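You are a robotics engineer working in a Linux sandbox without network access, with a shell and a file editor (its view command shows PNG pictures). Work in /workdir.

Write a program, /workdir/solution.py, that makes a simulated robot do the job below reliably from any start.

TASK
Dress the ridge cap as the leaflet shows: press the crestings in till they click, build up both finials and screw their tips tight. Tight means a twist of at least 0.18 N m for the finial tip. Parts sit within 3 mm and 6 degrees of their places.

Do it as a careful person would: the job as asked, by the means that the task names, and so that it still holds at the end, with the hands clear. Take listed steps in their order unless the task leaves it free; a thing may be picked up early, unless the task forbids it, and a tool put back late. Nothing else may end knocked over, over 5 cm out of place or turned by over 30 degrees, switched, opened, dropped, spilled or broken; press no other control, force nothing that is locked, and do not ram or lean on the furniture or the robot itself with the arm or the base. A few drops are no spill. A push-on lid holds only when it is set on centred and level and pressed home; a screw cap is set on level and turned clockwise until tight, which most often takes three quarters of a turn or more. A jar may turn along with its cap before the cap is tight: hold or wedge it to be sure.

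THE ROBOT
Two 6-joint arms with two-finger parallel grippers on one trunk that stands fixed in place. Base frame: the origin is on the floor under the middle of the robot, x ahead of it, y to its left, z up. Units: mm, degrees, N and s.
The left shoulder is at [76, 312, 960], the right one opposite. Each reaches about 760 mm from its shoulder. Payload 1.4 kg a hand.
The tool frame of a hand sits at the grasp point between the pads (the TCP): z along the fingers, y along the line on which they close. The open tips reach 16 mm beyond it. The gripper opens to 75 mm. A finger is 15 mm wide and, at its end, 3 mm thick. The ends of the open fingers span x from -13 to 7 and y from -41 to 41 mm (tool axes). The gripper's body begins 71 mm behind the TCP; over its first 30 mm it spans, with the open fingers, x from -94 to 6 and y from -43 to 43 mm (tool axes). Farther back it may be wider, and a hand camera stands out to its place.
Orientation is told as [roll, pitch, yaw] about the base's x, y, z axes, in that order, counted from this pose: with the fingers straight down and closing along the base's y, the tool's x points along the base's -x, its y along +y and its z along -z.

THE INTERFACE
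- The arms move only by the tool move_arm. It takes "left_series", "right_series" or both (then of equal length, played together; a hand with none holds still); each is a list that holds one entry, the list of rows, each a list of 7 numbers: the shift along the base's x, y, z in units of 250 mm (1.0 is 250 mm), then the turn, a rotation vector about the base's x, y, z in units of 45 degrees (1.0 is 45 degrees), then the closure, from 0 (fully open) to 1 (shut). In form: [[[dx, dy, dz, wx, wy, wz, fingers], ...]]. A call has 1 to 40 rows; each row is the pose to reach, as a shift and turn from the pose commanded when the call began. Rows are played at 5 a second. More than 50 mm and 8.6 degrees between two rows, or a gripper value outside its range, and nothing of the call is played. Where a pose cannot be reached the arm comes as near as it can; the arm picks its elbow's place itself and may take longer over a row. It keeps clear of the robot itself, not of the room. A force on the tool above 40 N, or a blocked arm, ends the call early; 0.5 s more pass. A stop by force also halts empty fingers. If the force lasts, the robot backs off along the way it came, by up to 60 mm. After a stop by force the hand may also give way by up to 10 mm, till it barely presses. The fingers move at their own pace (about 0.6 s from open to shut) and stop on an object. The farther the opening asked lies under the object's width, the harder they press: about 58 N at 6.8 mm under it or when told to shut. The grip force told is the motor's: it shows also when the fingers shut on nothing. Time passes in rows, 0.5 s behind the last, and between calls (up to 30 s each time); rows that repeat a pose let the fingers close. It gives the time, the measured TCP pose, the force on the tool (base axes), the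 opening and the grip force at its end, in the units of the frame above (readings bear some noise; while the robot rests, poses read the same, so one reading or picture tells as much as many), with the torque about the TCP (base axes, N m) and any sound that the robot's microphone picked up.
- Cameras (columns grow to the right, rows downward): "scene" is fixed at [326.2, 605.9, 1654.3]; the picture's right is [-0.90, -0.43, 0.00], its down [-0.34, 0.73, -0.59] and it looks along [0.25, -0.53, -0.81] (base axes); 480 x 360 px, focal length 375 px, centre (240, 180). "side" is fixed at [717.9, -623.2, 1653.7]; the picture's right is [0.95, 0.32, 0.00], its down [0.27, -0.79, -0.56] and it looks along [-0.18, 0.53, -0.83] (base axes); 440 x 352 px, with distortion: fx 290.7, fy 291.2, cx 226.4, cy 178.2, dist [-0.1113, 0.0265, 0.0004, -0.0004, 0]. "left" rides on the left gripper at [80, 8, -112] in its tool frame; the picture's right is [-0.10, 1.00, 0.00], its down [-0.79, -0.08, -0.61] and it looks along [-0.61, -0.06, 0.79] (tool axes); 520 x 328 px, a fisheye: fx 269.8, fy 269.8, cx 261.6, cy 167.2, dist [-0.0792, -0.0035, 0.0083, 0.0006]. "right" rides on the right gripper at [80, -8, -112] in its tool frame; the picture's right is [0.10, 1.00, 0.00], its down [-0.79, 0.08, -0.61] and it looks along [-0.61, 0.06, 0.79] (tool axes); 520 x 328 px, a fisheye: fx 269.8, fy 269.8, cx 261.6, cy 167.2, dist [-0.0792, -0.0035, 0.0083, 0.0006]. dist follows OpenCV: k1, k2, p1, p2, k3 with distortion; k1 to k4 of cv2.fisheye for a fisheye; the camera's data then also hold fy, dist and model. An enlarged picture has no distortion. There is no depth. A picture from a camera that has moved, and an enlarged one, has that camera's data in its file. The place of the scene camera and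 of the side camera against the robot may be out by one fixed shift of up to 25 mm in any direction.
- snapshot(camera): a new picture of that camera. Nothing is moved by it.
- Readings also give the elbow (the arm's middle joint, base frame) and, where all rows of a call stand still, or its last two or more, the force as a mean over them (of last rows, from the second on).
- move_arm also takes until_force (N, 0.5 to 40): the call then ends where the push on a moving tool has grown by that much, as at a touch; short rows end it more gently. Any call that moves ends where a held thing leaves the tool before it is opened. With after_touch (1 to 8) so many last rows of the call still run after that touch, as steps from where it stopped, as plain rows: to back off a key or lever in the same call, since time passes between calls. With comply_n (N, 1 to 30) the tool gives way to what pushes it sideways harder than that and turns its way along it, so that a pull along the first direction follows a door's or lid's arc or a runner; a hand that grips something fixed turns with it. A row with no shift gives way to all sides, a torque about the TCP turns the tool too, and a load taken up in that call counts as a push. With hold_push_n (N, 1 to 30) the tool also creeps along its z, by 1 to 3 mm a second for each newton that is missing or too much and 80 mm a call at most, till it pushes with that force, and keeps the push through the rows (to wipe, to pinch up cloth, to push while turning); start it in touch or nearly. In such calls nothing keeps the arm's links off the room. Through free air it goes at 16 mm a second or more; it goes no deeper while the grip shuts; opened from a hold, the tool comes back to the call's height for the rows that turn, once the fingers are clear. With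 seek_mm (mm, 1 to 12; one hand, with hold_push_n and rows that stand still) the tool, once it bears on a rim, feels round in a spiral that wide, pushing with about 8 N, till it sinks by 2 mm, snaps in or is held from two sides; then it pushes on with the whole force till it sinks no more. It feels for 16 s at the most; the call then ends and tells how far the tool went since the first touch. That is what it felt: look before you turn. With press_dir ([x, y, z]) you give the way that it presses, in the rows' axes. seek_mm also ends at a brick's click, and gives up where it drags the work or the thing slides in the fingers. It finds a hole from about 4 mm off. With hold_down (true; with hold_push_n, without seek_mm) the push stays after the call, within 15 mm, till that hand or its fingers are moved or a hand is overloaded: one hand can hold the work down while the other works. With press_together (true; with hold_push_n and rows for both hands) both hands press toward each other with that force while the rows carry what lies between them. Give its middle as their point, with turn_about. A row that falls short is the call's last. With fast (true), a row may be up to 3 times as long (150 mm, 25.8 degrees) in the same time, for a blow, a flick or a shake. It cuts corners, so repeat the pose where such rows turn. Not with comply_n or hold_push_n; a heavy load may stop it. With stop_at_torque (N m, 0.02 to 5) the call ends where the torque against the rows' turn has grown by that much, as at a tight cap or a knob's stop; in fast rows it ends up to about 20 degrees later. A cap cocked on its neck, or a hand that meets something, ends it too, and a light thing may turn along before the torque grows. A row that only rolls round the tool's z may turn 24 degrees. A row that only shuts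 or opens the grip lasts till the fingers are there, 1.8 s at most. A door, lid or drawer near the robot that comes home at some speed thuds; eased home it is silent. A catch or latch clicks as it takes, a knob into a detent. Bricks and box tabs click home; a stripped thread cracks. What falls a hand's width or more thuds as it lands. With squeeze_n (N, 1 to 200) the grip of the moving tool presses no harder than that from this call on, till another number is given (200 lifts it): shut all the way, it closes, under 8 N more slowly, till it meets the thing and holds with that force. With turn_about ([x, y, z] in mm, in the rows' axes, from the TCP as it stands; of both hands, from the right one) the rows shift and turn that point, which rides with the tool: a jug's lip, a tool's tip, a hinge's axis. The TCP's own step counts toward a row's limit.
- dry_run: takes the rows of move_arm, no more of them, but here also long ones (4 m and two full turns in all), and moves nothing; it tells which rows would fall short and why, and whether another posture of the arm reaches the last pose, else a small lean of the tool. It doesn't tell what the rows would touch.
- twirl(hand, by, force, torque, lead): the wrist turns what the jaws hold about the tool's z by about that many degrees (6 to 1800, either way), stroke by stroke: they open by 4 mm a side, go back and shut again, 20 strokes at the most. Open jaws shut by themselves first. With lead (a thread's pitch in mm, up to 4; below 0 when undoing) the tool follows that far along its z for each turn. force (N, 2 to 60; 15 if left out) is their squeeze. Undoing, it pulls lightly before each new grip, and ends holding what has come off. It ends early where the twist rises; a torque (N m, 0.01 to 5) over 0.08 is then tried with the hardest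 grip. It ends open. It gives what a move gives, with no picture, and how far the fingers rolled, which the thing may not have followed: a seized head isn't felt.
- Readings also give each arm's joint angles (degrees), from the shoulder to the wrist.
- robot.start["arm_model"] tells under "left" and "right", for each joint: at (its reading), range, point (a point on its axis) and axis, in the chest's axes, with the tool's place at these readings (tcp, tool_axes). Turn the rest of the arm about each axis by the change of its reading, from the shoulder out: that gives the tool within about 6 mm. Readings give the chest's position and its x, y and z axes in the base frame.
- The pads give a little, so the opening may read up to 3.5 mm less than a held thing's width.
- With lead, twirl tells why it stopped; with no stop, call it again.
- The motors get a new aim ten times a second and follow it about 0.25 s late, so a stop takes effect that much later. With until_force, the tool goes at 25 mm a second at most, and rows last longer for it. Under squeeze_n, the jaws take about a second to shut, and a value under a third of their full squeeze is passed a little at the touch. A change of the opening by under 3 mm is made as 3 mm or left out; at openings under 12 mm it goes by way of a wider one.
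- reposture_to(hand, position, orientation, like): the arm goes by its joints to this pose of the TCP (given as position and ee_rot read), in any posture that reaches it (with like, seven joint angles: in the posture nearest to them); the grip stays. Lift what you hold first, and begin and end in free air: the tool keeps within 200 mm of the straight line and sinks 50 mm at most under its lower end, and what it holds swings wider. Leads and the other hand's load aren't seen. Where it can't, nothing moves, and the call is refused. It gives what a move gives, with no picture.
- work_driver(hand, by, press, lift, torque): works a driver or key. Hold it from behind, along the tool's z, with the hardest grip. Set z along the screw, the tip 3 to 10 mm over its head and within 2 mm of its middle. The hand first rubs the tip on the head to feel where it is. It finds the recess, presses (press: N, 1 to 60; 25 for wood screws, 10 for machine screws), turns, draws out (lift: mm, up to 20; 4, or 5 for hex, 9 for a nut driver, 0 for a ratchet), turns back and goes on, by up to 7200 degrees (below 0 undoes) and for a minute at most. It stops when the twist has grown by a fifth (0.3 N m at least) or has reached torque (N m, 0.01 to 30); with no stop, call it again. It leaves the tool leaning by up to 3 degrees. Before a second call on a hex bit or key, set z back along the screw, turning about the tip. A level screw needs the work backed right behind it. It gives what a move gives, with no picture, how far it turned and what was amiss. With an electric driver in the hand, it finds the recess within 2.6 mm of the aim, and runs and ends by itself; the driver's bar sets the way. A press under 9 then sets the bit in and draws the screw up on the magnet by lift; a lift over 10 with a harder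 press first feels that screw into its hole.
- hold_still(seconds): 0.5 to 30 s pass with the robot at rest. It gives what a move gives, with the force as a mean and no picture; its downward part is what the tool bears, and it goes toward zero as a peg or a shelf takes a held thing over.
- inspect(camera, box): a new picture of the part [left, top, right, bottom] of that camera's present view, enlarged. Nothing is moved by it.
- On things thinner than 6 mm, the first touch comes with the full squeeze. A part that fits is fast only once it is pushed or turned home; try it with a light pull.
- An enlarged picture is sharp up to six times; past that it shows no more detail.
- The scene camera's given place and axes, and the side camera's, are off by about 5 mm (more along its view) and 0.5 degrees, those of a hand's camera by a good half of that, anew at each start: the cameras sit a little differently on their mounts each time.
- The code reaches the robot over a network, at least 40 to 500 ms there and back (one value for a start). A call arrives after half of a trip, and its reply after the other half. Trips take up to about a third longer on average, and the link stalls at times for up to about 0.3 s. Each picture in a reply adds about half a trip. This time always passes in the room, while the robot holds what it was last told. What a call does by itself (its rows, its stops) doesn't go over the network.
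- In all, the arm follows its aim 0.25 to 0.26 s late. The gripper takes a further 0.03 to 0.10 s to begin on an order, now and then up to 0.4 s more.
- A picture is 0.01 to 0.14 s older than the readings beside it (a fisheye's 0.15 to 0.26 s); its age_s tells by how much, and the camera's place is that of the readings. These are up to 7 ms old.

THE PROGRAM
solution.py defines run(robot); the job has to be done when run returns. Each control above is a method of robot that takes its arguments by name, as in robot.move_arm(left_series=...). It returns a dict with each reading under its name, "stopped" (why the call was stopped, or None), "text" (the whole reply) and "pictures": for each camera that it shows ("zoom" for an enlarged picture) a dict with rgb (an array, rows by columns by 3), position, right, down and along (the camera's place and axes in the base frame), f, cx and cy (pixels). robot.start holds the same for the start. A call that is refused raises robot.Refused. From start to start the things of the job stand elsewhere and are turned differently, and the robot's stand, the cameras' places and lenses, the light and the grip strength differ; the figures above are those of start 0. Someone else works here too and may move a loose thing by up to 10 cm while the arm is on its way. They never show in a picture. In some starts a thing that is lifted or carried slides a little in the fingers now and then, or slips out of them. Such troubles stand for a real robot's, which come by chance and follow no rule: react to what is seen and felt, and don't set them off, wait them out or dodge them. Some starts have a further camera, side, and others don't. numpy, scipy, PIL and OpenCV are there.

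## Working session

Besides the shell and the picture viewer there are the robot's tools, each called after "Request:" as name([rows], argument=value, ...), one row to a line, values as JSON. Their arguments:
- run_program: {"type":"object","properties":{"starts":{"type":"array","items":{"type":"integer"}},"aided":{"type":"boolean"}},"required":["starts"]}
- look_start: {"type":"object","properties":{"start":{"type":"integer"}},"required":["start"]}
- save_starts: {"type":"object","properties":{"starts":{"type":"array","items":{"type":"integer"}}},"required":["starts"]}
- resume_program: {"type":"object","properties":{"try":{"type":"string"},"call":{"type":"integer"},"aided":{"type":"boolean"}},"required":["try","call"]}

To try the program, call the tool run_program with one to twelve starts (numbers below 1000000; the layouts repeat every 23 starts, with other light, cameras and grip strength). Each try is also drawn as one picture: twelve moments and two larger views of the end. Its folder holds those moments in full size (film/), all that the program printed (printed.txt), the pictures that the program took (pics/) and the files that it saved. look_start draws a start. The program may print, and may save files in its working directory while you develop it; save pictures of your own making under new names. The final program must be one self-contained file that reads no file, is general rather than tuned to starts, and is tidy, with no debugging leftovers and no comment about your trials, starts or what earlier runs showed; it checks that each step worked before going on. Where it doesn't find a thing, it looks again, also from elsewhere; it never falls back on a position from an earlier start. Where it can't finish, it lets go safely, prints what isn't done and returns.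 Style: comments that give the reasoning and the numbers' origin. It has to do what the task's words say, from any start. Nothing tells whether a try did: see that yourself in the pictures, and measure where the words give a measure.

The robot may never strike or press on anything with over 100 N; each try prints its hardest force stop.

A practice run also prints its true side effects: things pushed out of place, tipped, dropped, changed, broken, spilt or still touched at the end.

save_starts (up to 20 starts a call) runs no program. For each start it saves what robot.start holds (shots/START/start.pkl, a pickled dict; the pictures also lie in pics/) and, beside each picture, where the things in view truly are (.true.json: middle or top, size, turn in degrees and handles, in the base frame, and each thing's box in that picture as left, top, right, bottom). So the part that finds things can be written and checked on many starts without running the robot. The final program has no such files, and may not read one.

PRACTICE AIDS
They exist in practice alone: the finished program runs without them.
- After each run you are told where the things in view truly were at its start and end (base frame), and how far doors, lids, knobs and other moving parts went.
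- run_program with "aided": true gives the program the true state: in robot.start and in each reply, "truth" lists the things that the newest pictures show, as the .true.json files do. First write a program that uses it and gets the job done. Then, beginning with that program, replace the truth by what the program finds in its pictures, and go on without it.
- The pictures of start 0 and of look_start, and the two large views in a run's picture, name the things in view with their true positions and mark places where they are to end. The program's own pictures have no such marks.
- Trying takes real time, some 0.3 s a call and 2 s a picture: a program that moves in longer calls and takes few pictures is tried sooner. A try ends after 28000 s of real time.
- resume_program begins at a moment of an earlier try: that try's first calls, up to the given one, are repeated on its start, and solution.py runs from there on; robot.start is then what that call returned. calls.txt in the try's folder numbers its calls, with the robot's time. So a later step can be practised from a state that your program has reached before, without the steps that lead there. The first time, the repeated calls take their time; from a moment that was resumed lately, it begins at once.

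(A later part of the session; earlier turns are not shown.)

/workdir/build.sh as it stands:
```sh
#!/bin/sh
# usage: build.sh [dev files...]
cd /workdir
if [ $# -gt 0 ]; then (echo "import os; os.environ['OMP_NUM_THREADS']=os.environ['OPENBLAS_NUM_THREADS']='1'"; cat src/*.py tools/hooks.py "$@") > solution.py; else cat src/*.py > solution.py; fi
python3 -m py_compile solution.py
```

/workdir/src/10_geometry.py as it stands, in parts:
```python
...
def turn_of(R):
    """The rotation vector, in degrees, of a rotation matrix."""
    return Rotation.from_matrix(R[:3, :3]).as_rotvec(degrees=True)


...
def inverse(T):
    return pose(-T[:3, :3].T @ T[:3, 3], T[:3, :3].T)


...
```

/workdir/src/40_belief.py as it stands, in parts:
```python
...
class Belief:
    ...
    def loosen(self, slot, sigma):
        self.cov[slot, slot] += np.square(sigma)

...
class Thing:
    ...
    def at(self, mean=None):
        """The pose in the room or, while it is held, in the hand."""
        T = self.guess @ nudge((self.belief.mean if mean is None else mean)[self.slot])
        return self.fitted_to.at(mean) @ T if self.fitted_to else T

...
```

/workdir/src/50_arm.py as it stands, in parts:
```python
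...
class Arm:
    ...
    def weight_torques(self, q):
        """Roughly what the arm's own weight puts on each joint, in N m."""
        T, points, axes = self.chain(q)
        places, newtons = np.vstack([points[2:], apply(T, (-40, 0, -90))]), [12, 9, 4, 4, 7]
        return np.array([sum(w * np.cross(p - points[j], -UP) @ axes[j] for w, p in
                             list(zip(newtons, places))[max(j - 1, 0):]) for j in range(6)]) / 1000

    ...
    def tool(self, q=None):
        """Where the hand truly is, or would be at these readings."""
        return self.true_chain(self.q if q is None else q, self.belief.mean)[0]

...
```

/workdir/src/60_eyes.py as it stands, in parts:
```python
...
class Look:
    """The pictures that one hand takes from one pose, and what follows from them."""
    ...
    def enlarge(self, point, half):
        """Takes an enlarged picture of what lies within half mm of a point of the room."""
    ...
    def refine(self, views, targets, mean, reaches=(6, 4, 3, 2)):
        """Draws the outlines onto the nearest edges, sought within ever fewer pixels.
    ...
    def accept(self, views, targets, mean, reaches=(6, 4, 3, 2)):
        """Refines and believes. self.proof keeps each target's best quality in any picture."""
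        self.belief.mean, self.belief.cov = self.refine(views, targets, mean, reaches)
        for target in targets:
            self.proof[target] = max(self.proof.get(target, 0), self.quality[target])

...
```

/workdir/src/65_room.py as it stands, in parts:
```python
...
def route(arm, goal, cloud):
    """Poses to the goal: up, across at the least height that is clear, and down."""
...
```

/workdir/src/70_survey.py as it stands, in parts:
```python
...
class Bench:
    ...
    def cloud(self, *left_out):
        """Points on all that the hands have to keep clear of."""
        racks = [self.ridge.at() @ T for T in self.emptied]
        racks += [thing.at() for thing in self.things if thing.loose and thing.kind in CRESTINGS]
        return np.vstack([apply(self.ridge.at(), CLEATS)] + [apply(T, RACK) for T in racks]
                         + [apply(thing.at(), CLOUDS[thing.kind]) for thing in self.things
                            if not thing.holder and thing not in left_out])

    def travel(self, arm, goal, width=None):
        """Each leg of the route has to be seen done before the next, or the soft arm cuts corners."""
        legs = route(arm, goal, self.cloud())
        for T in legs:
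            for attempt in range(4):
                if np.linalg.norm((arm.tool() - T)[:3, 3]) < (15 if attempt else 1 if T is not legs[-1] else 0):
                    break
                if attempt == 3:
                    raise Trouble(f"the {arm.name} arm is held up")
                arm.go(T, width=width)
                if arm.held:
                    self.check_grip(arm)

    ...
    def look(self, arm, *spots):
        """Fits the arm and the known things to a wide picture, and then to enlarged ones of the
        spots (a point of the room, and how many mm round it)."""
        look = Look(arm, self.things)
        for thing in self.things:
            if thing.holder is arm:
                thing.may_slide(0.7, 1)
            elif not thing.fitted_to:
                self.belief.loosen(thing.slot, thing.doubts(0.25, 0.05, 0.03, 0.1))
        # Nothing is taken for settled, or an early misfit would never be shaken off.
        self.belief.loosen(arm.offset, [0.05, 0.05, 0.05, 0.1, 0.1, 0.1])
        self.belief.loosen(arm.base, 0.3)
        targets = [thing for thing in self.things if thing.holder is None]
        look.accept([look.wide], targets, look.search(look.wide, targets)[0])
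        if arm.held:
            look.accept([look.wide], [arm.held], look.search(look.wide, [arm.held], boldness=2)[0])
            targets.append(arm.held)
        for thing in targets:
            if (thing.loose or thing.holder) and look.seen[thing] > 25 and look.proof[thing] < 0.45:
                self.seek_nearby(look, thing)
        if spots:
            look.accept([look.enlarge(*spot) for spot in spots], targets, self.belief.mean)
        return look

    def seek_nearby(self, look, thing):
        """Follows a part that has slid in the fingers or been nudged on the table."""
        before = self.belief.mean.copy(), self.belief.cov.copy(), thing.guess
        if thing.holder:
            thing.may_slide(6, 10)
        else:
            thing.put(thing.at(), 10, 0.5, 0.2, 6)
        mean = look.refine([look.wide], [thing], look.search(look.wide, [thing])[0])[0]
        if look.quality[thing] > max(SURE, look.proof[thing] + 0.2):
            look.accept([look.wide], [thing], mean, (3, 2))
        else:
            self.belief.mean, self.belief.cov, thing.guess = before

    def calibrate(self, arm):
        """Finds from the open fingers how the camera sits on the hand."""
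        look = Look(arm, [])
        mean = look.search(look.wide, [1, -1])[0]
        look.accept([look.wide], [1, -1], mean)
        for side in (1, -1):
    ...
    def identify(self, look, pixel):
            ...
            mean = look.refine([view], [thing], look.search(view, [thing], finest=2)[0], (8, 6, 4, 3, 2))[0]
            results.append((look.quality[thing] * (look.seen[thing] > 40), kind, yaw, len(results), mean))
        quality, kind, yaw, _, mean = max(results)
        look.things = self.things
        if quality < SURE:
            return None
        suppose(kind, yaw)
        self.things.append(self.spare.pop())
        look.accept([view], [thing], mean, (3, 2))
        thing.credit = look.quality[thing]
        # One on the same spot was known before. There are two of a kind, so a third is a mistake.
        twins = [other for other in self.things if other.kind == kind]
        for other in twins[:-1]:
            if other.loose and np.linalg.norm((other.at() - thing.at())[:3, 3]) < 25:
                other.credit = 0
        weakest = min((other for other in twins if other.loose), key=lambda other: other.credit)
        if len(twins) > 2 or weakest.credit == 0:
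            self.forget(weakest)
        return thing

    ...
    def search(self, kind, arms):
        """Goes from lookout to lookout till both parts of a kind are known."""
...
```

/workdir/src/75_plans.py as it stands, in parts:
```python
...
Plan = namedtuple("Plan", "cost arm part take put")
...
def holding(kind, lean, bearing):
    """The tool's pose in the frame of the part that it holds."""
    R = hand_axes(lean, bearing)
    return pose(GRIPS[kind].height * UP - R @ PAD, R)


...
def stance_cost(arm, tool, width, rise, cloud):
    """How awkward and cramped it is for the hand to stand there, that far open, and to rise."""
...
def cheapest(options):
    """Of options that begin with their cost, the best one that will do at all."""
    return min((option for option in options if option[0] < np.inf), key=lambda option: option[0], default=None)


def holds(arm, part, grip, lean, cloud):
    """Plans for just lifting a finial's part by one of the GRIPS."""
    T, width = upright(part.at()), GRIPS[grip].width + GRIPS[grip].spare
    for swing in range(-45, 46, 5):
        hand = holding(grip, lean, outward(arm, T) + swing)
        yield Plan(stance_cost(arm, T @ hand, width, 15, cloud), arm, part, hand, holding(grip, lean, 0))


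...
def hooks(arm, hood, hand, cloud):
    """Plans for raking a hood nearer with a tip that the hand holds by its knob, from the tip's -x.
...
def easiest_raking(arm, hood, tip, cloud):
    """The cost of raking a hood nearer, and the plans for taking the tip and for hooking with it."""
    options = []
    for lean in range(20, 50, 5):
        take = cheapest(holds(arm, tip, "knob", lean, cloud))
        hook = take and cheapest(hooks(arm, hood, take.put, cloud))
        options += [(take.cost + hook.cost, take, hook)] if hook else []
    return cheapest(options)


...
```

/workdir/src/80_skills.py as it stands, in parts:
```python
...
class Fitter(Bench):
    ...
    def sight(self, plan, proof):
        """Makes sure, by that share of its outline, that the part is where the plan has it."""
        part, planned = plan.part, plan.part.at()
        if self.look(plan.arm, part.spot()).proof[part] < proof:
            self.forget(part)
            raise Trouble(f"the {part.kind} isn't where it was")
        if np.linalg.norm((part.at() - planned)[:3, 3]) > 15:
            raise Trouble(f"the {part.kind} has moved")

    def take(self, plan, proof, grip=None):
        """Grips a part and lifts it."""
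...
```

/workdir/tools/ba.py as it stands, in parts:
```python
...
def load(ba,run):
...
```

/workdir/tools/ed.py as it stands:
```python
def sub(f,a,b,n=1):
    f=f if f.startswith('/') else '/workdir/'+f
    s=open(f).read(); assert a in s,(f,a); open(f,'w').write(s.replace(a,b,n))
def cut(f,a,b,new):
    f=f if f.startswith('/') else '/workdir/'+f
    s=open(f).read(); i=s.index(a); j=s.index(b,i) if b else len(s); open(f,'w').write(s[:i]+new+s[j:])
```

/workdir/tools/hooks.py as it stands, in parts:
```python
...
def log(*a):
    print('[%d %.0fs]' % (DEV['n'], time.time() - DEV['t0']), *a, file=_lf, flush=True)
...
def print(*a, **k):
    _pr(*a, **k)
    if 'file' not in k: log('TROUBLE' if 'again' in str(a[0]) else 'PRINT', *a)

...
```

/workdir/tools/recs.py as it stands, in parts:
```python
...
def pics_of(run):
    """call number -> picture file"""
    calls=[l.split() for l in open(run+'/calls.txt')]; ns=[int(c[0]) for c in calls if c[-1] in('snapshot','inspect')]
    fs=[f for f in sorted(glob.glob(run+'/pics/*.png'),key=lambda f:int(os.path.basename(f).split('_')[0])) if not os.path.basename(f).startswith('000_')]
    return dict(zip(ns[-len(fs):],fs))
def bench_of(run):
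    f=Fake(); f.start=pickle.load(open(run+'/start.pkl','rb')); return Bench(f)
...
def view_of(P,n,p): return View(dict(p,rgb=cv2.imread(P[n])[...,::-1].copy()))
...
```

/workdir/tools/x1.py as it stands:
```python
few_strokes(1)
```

View /workdir/v/m.png

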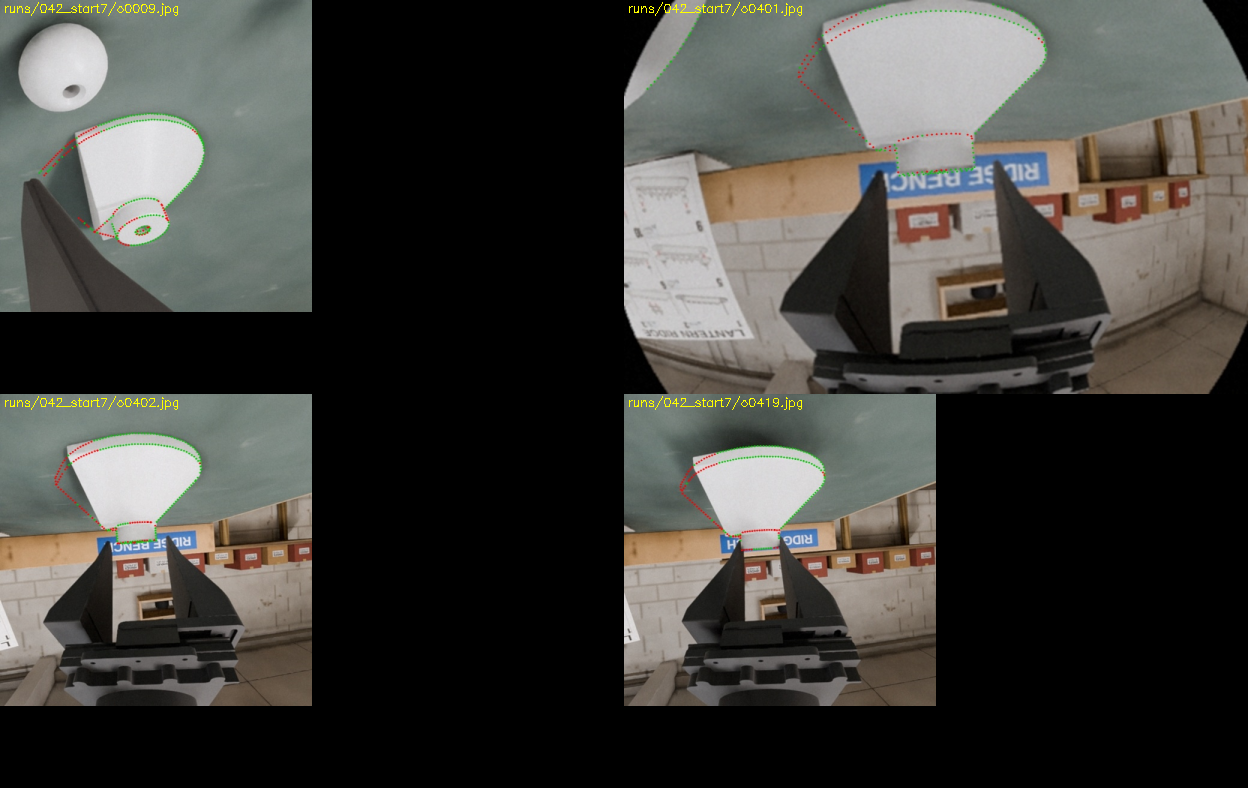

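```bash
cd /workdir && PYTHONPATH=tools python3 - <<'E'
from ed import *
sub('src/75_plans.py','''        yield Plan(stance_cost(arm, T @ hand, width, 15, cloud), arm, part, hand, holding(grip, lean, 0))''','''        yield Plan(stance_cost(arm, T @ hand, width, 15, cloud), arm, part, hand, hand)''')
sub('src/75_plans.py','''        hook = take and cheapest(hooks(arm, hood, take.put, cloud))
''','''        take = take and take._replace(put=holding("knob", lean, 0))
        hook = take and cheapest(hooks(arm, hood, take.put, cloud))
''')
sub('src/70_survey.py','''            look.accept([look.enlarge(*spot) for spot in spots], targets, self.belief.mean)
        return look
''','''            look.accept([look.enlarge(*spot) for spot in spots], targets, self.belief.mean)
        for thing in targets:
            if thing.kind == "hood" and not thing.fitted_to and look.seen[thing] > 60 and look.quality[thing] < 0.72:
                self.seek_turned(look, look.views[-1], thing)
        return look

    def seek_turned(self, look, view, hood):
        """A hood's cone fits its picture however it is turned, so other turns are tried for its flat end."""
        before, results = self.belief.cov.copy(), []
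        self.belief.loosen(hood.slot[5:], 20)
        for angle in range(-60, 61, 6):
            mean = self.belief.mean.copy()
            mean[hood.slot[5]] += angle
            mean = look.refine([view], [hood], mean, (4, 3, 2))[0]
            results.append((look.quality[hood] + 0.07 * (angle == 0), angle, mean))
        _, angle, mean = max(results)
        if angle:
            look.accept([view], [hood], mean, (3, 2))
        else:
            self.belief.cov = before
''')
sub('src/70_survey.py','''        look.accept([view], [thing], mean, (3, 2))
        thing.credit = look.quality[thing]
''','''        look.accept([view], [thing], mean, (3, 2))
        if kind == "hood":
            self.seek_turned(look, view, thing)
        thing.credit = look.proof[thing]
''')
E
cat > tools/relook.py <<'E'
exec(open('/workdir/tools/recs.py').read())
def relook(b,P,r):
    """a Look as it was just after a recorded fit"""
    a=b.arms[r['arm']!='left']; a.q,a.way,a.width,a.told_mount=r['q'],r['way'],r['width'],r['told_mount']
    b.belief.mean=r['mean'].copy(); b.belief.cov=np.diag(np.minimum(r['sig0'],1.0)**2*.3+1e-8)
    pool={t.slot[0]:t for t in [b.ridge]+b.spare}; things=[]; tg=[]
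    for k,s,g,h,t in r['things']:
        th=pool[s[0]]; th.kind,th.guess,th.fitted_to=k,g,None; th.holder=h and b.arms[h!='left']; things.append(th)
        if t: tg.append(th)
    L=Look.__new__(Look); L.arm,L.belief,L.things=a,b.belief,things; L.views=[view_of(P,n,p) for n,p in r['views']]; L.wide=L.views[0]
    L.torques=a.weight_torques(a.q); L.quality,L.seen,L.proof={}, {}, {}; b.things=things
    return L,tg
E
cat > /tmp/t1.py <<'E'
exec(open('/workdir/tools/relook.py').read())
import time
for run in sys.argv[1:]:
    run='/workdir/runs/'+run; b=bench_of(run); P=pics_of(run); R=pickle.load(open(run+'/looks.pkl','rb')); out=[]
    for r in R:
        if 'hood' not in r['quality'] or r['views'][0][1].get('model')=='fisheye': continue
        if r['views'][0][0]>560: break
        L,tg=relook(b,P,r); H=[t for t in tg if t.kind=='hood']
        L.refine(L.views,H,b.belief.mean,(2,))
        for h,s,q in [(h,L.seen[h],L.quality[h]) for h in H]:
            if s>100:
                t0=time.time(); y=b.belief.mean[h.slot[5]]; b.seek_turned(L,L.views[-1],h); d=b.belief.mean[h.slot[5]]-y
                out.append('%d:%.2f'%(r['views'][0][0],q)+('>%.2f(%.0f)'%(L.quality[h],d) if d else ''))
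    print(run[-12:],' '.join(out),'%.1fs'%(time.time()-t0),flush=True)
E
(python3 /tmp/t1.py 042_start7 042_start10 042_start11 & python3 /tmp/t1.py 042_start28 042_start6 042_start8; wait)
```

```text
/042_start28 10:0.70 40:0.75 364:0.70 368:0.85 377:0.87 384:0.80 390:0.60 394:0.74 401:0.70 405:0.69 410:0.72 417:0.50 424:0.71 428:0.79 433:0.79 440:0.82 450:0.72 454:0.59 461:0.74 465:0.71 471:0.76 478:0.79 517:0.50 0.4s
s/042_start7 9:0.60 41:0.87 398:0.56>0.77(-43) 402:0.61>0.78(-43) 409:0.58>0.80(-43) 419:0.52>0.79(-43) 425:0.58>0.74(-41) 429:0.64>0.79(-42) 436:0.67 441:0.55 448:0.54 455:0.54 462:0.53 468:0.45 477:0.40 481:0.67 486:0.66 490:0.64 494:0.65 500:0.64 506:0.63 511:0.59 519:0.47 523:0.66 527:0.64>0.68(-9) 531:0.68 536:0.68 541:0.61 549:0.44 553:0.67 560:0.63 0.4s
s/042_start6 10:0.75 40:0.82 360:0.70 364:0.70 371:0.83 380:0.32 386:0.40 393:0.37>0.73(38) 400:0.59>0.76(38) 404:0.51>0.80(38) 410:0.56>0.81(38) 429:0.81 433:0.80 437:0.83 443:0.86 449:0.75 453:0.70 458:0.72 463:0.78 470:0.51 478:0.71 482:0.78 486:0.78 494:0.84 501:0.70 505:0.71 511:0.72 515:0.71 520:0.77 527:0.61 0.4s
/042_start10 10:0.74 41:0.83 364:0.73 368:0.70 372:0.72 382:0.70 388:0.62 392:0.73 399:0.75 404:0.59 411:0.76 418:0.79 422:0.76 426:0.77 434:0.84 440:0.90 444:0.80 448:0.83 452:0.84 457:0.81 464:0.56 512:0.51 559:0.42 0.4s
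s/042_start8 30:0.72 48:0.57 350:0.86 366:0.77 397:0.84 401:0.90 409:0.90 415:0.32 423:0.24 430:0.26>0.36(36) 437:0.19 452:0.79 456:0.84 460:0.83 466:0.74 472:0.84 476:0.76 482:0.76 487:0.73 494:0.68 501:0.87 505:0.88 509:0.88 519:0.85 526:0.86 530:0.91 536:0.92 541:0.81 548:0.68 0.4s
/042_start11 25:0.79 39:0.79 368:0.78 372:0.73 383:0.78 393:0.79 399:0.87 403:0.82 410:0.79 416:0.81 423:0.80 428:0.78 432:0.82 439:0.84 446:0.61 450:0.74 456:0.82 464:0.83 471:0.62 475:0.55 480:0.54 485:0.57 490:0.55 497:0.56 502:0.65 509:0.73 533:0.48 0.4s
```

```bash
cd /workdir && python3 - <<'E'
import re,glob,collections,numpy as np
D=collections.defaultdict(list); L=collections.defaultdict(list)
for f in glob.glob('runs/04[0-2]*/log.txt')+glob.glob('runs/03[3-9]*/log.txt'):
    for l in open(f):
        m=re.search(r'FITTED (\w+) (-?1) \[(.*?)\] proof (\S+)',l)
        if m: D[m[1]].append([float(m[4])]+[float(x) for x in m[3].split()])
        m=re.search(r'(LOWER|PRESS) (\w+) off \[(.*?)\] \[(.*?)\]',l)
        if m: L[m[2]].append([float(x) for x in m[3].split()+m[4].split()])
np.set_printoptions(precision=2,suppress=True,linewidth=200)
for k,v in D.items():
    v=np.array(v); l=np.array(L[k]); print(k,len(v),'proof',np.percentile(v[:,0],[0,10,50,100]),'maxoff',np.abs(v[:,1:]).max(0),'| lowered z',np.percentile(l[:,2],[0,10,50,90,100]))
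E
grep -h -B3 -A12 "left the tool" runs/042_start6/log.txt | grep -v "  fit\|settle" | cut -c1-330 | head -20
```

```text
lily 20 proof [0.41 0.48 0.54 0.62] maxoff [0.12 0.24 0.69 0.07 0.07 0.09] | lowered z [-4.08 -1.55  0.98  1.69  1.86]
clover 20 proof [0.45 0.49 0.59 0.76] maxoff [0.17 0.36 0.81 0.08 0.07 0.05] | lowered z [-1.57 -0.67  0.4   1.39  1.73]
ring 20 proof [0.56 0.57 0.67 0.84] maxoff [0.17 0.2  0.73 0.02 0.1  0.12] | lowered z [-2.2  -0.61  0.55  1.    1.44]
hood 18 proof [0.6  0.7  0.78 0.92] maxoff [0.78 0.45 0.47 0.27 0.32 0.46] | lowered z [-1.81 -1.32 -0.35  0.33  0.9 ]
washer 16 proof [0.67 0.75 0.87 0.93] maxoff [0.35 0.24 0.49 0.2  0.08 0.  ] | lowered z [-5.48 -0.54  0.8   1.38  3.36]
pedestal 16 proof [0.48 0.6  0.73 0.87] maxoff [0.47 0.32 0.41 0.08 0.06 0.  ] | lowered z [-2.28 -1.76  0.06  1.43  2.41]
globe 16 proof [0.6  0.64 0.78 0.96] maxoff [0.57 0.33 0.3  0.09 0.12 0.  ] | lowered z [-2.63 -1.9  -0.18  1.33  1.92]
collar 16 proof [0.49 0.52 0.61 0.76] maxoff [0.37 0.31 0.69 0.19 0.1  0.  ] | lowered z [-9.6  -2.22 -0.13  2.19  2.68]
tip 16 proof [0.76 0.77 0.83 0.86] maxoff [0.46 0.31 1.28 0.3  0.17 0.  ] | lowered z [3.4  3.71 5.19 6.45 7.26]
[410 555s]   sight hood 0.56
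[415 560s] EXTRA {'stopped in row 7 (left hand)': 'the held thing left the tool; the commanded pose is now the measured one'}
[415 560s] TROUBLE Trying again: the hood isn't in the hand.
[415 560s] CHECKPOINT trouble415 415
[416 561s]   sync left True
[422 568s]   ident ('hood', array([626., 507., 740.]), '0.78') [622. 516. 765.]
[424 577s] PLAN hood left 0.90 lean 57.5 [626.01 507.06 739.92] bearing 4
[429 585s]   sight hood 0.80
```

```bash
cd /workdir && for f in $(grep -lE "(LOWER|PRESS) \w+ off \[ *\S+ +\S+ +-[3-9]\." runs/03[3-9]*/log.txt runs/04*/log.txt); do echo == $f; grep -v "  fit\|  sync" $f | grep -E -B7 -A2 "(LOWER|PRESS) \w+ off \[ *\S+ +\S+ +-[3-9]\." | sed 's/  */ /g' | cut -c1-230; done; grep -h INHAND runs/04*/log.txt | grep -v hood | sed 's/  */ /g' | cut -c1-140 | head -40
```

```text
== runs/034_start2/log.txt
[714 816s] settle [-4.24 0.33 -0.65 -0.23 0.29 0.12] -> [-0.01 -0.08 -0.67 -0.24 -0.9 -0.05] tries 4 J3 138
[718 819s] settle [-0.01 -0.66 -5.28 -0.32 -1.05 -0.17] -> [ 1.43 0.4 0.17 -0.16 -1.21 0.08] tries 1 J3 138
[723 825s] TAKEN w 32.0 in-hand off [0.91 1.15 0.64] [-0.26 -0.56 0.22] TRUE [459.0, 243.0, 796.0] yaw 112.0 tilt 1 z [791.0, 801.0] err [ 1.46 -2.3 0.72]
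[735 840s] settle [ 4.05 1.52 -1.61 0.37 -0.44 -0.2 ] -> [ 0.47 0.03 1.13 -0.54 -0.4 -0.3 ] tries 4 J3 40
[741 846s] settle [ 1.82 -0.63 2.19 -0.61 -0.75 -0.28] -> [ 0.12 -0.04 0.52 -0.59 -0.62 -0.23] tries 3 J3 39
[744 848s] LINED washer off [ -0.09 1.19 121. ] [ 0.89 -0.61 0.2 ] F [-2.8, 0.9, -1.4] w 32.0 J3 38 TRUE [665.0, 129.0, 927.0] yaw 111.0 tilt 1 z [922.0, 931.0] err [ 3.88 -6.94 -1.63]
[746 851s] ENTER washer off [ 1.56 0.85 95.16] [ 1.27 -0.68 0.18] F [0.9, -0.2, 0.9] w 32.0 J3 44 TRUE [669.0, 128.0, 902.0] yaw 111.0 tilt 1 z [898.0, 907.0] err [ 0.17 -4.36 -2.47]
[747 856s] LOWER washer off [-1.72 1.46 -5.48] [ 0.97 -0.31 -0.15] F [0.5, 0.8, 1.2] w 32.0 J3 58 TRUE [671.0, 127.0, 803.0] yaw 111.0 tilt 1 z [798.0, 807.0] err [-2.91 -6.81 -4.11]
[754 864s] FITTED washer 1 [-0.14 0.03 0.04 0. -0.03 -0. ] 
[754 864s] CHECKPOINT washer1 754
--
[1179 1491s] settle [ 1.48 1.66 0.63 -0.55 -0.14 -0.3 ] -> [ 0.46 -0.02 -0.01 -0.35 -0.1 -0.25] tries 1 J3 43
[1186 1499s] settle [ 1.86 1.48 0.45 -0.59 0.06 -0.27] -> [ 1.2 0.82 4.55 -0.48 -0.44 -0.22] tries 4 J3 43
[1193 1506s] settle [ 2.32 1.36 5.38 -0.7 -0.54 -0.3 ] -> [ 0.41 -0.15 2.65 -0.69 -0.5 0.01] tries 4 J3 41
[1200 1513s] settle [ 2.74 1.81 3.73 -0.88 -0.7 0.22] -> [ 1.1 0.58 0.61 -0.53 -0.54 0.1 ] tries 4 J3 40
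[1207 1520s] settle [ 1.32 -0.26 1.3 -0.63 -0.46 -0.04] -> [ 1.72 -0.22 0.34 -0.44 -0.02 -0.17] tries 4 J3 42
[1210 1523s] LINED collar off [-0.21 0.61 34.62] [-0.06 -0.62 0.29] F [-1.1, -0.2, 0.9] w 31.3 J3 42 TRUE [668.0, 129.0, 930.0] yaw 43.0 tilt 1 z [923.0, 936.0] err [ 2.33 -6.99 -0.96]
[1213 1530s] ENTER collar off [ 1.14 1.82 14.75] [ 0.72 -0.35 0.14] F [1.5, 0.1, 1.1] w 31.3 J3 45 TRUE [668.0, 128.0, 911.0] yaw 43.0 tilt 1 z [904.0, 917.0] err [ 1.14 -4.66 -1.83]
[1215 1535s] LOWER collar off [ 1.65 1.85 -9.6 ] [ 0.81 -0.43 0.08] F [-0.8, -0.2, -0.1] w 31.3 J3 50 TRUE [668.0, 128.0, 886.0] yaw 43.0 tilt 0 z [880.0, 893.0] err [ 1.02 -4.23 -1.19]
[1217 1541s] EXTRA {'heard': 'thud'}
[1222 1547s] FITTED collar 1 [-0.12 0.01 0.09 -0.01 -0.01 -0. ] 
== runs/042_start6/log.txt
[74 98s] settle [ 1.43 -1.23 -6.28 -0.53 -1.02 -0.88] -> [ 0.11 -0.47 -0.93 0.33 0.15 0.02] tries 2 J3 89
[79 104s] TAKEN lily w 19.9 in-hand off [ 0.1 1.3 -2.7] [ 0.36 -0.07 -0.08] TRUE [508.0, 82.0, 827.0] yaw -82.0 tilt 1 z [779.0, 874.0] err [-10.5 -1.69 -0.73]
[93 121s] settle [ 1.83 0.27 0.35 -0.1 -0.53 -0.38] -> [-2.37 -1.15 -2.51 -0.49 0.36 -0.28] tries 4 J3 62
[97 125s] settle [-1.86 -2.44 -2.43 -0.7 0.57 -0.49] -> [ 0.48 -0.08 -0.03 -0.22 0.04 -0.24] tries 1 J3 62
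[100 128s] LINED lily off [ 0.33 0.81 20.5 ] [ 0.01 -0.31 0.39] F [0.7, 1.8, -1.3] w 19.9 J3 62 TRUE [669.0, -25.0, 844.0] yaw -89.0 tilt 0 z [797.0, 892.0] err [-11.88 -3.15 -1.2 ]
[101 130s] ENTER lily off [0.31 1.86 4.02] [0.31 0.09 0.16] F [-1.2, -1.1, 0.1] w 19.9 J3 63 TRUE [670.0, -25.0, 830.0] yaw -89.0 tilt 0 z [783.0, 878.0] err [-13.73 -2.92 -3.68]
[104 137s] EXTRA {'heard': 'snap', 'stopped in row 7 (right hand)': 'the arm was blocked; the commanded pose is now the measured one'}
[104 137s] PRESS lily off [ 2.66 3.62 -4.08] [-0.69 -0.98 0.65] F [-3.8, -2.9, 0.8] w 19.9 J3 67 TRUE [670.0, -25.0, 825.0] yaw -90.0 tilt 0 z [778.0, 873.0] err [-16.04 -1.18 -6.79]
[113 148s] FITTED lily 1 [-0. -0.06 0.24 0.03 0.02 0.04] proof 0.50 TRUE [670.0, -25.0, 825.0] yaw -90.0 tilt 0 z [778.0, 873.0] err [-12.09 -3.25 -2.47]
[113 148s] CHECKPOINT lily1 113
[92 151s] INHAND tip [ 1.04 -1.05 -0.4 ] [-0.6 -0.79 0.01] q 0.77 w 11.3 
[578 809s] INHAND washer [ 0.07 0.11 -1.98] [ 0.71 0.11 -0. ] q 0.90 w 32.0 TRUE [471.0, 211.0, 791.0] yaw 58.0 tilt 1 z [787.0, 795.0] err 
[1084 1779s] INHAND tip [-0.11 1.47 -1.03] [-0.07 -0.32 -0. ] q 0.94 w 25.9 
[237 324s] INHAND clover [-0.14 -1.75 1.71] [-0.79 0.04 0.01] q 0.75 w 20.4 TRUE [535.0, -103.0, 827.0] yaw -87.0 tilt 0 z [789.0, 864.0] er
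[953 1372s] INHAND tip [-0.12 1.55 0.35] [-0.04 -0.2 -0. ] q 0.88 w 25.8 
[80 110s] INHAND lily [ 2.38 1.48 -0.38] [-1.02 -2.51 -0.02] q 0.66 w 20.8 TRUE [478.0, 75.0, 832.0] yaw -98.0 tilt 1 z [785.0, 880.0] err [
[1041 1413s] INHAND tip [-0.14 1.51 -0.64] [-0.19 -0.26 -0. ] q 0.87 w 26.4 
[292 392s] INHAND ring [ 0.02 -0.37 -1.48] [-0.42 0.14 0.02] q 0.71 w 36.0 TRUE [538.0, 146.0, 816.0] yaw -109.0 tilt 0 z [788.0, 844.0] err
[916 1290s] INHAND tip [-0.35 -1.22 -1.49] [ 0.15 -0.14 -0. ] q 0.89 w 26.2 TRUE [438.0, 400.0, 823.0] yaw -92.0 tilt 0 z [783.0, 862.0] err
[973 1398s] INHAND tip [-0.17 1.2 -0.91] [-0.22 0.01 0. ] q 0.93 w 26.6 
[132 168s] INHAND lily [-0.2 0.41 -1.88] [0.25 0.35 0.07] q 0.63 w 20.2 TRUE [469.0, -218.0, 841.0] yaw -85.0 tilt 1 z [793.0, 888.0] err [-
[328 432s] INHAND ring [-0. -1.04 -1.3 ] [-1.13 0.04 0.05] q 0.79 w 36.0 
[606 845s] INHAND tip [ 1.4 0.18 -1.73] [-0.3 0.17 0.01] q 0.75 w 26.5 
[833 1149s] INHAND globe [ 0.11 -0.52 -1.67] [-0.97 -0.25 -0. ] q 0.97 w 44.0 TRUE [555.0, -291.0, 806.0] yaw -75.0 tilt 0 z [784.0, 829.0] 
[1028 1446s] INHAND tip [-0.15 1.28 -2.27] [-0.34 -0.27 0.01] q 0.78 w 26.0 
[950 1539s] INHAND tip [-0.46 -2.01 -0.1 ] [ 0.55 0.05 -0.01] q 0.70 w 26.4 TRUE [546.0, 302.0, 824.0] yaw -125.0 tilt 0 z [785.0, 864.0] er
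[1005 1664s] INHAND tip [-0.42 1.44 -0.7 ] [-0.24 -0.2 0. ] q 0.93 w 26.4 
```

```bash
cd /workdir && PYTHONPATH=tools python3 - <<'E'
from ed import *
sub('src/80_skills.py','''        if np.linalg.norm((part.at() - planned)[:3, 3]) > 15:
''','''        change = inverse(planned) @ part.at()
        if np.linalg.norm(change[:3, 3]) > 15 or np.linalg.norm(turn_of(change)) > 15:
''')
sub('src/70_survey.py','''            for attempt in range(4):
                if np.linalg.norm((arm.tool() - T)[:3, 3]) < (15 if attempt else 1 if T is not legs[-1] else 0):
                    break
                if attempt == 3:
''','''            for attempt in range(7):
                if np.linalg.norm((arm.tool() - T)[:3, 3]) < (15 if attempt else 1):
                    break
                if attempt == 6:
''')
sub('src/70_survey.py','''        legs = route(arm, goal, self.cloud())
        for T in legs:
''','''        for T in route(arm, goal, self.cloud()):
''')
sub('src/70_survey.py','''                if np.linalg.norm((arm.tool() - T)[:3, 3]) < (15 if attempt else 1):
''','''                if np.linalg.norm((arm.tool() - T)[:3, 3]) < (15 if attempt else 0 if T is goal else 1):
''')
E
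grep -n "def route" -A10 src/65_room.py | head -0; echo "" > tools/x1.py; ./build.sh tools/x1.py
```

```text
(no output)
```

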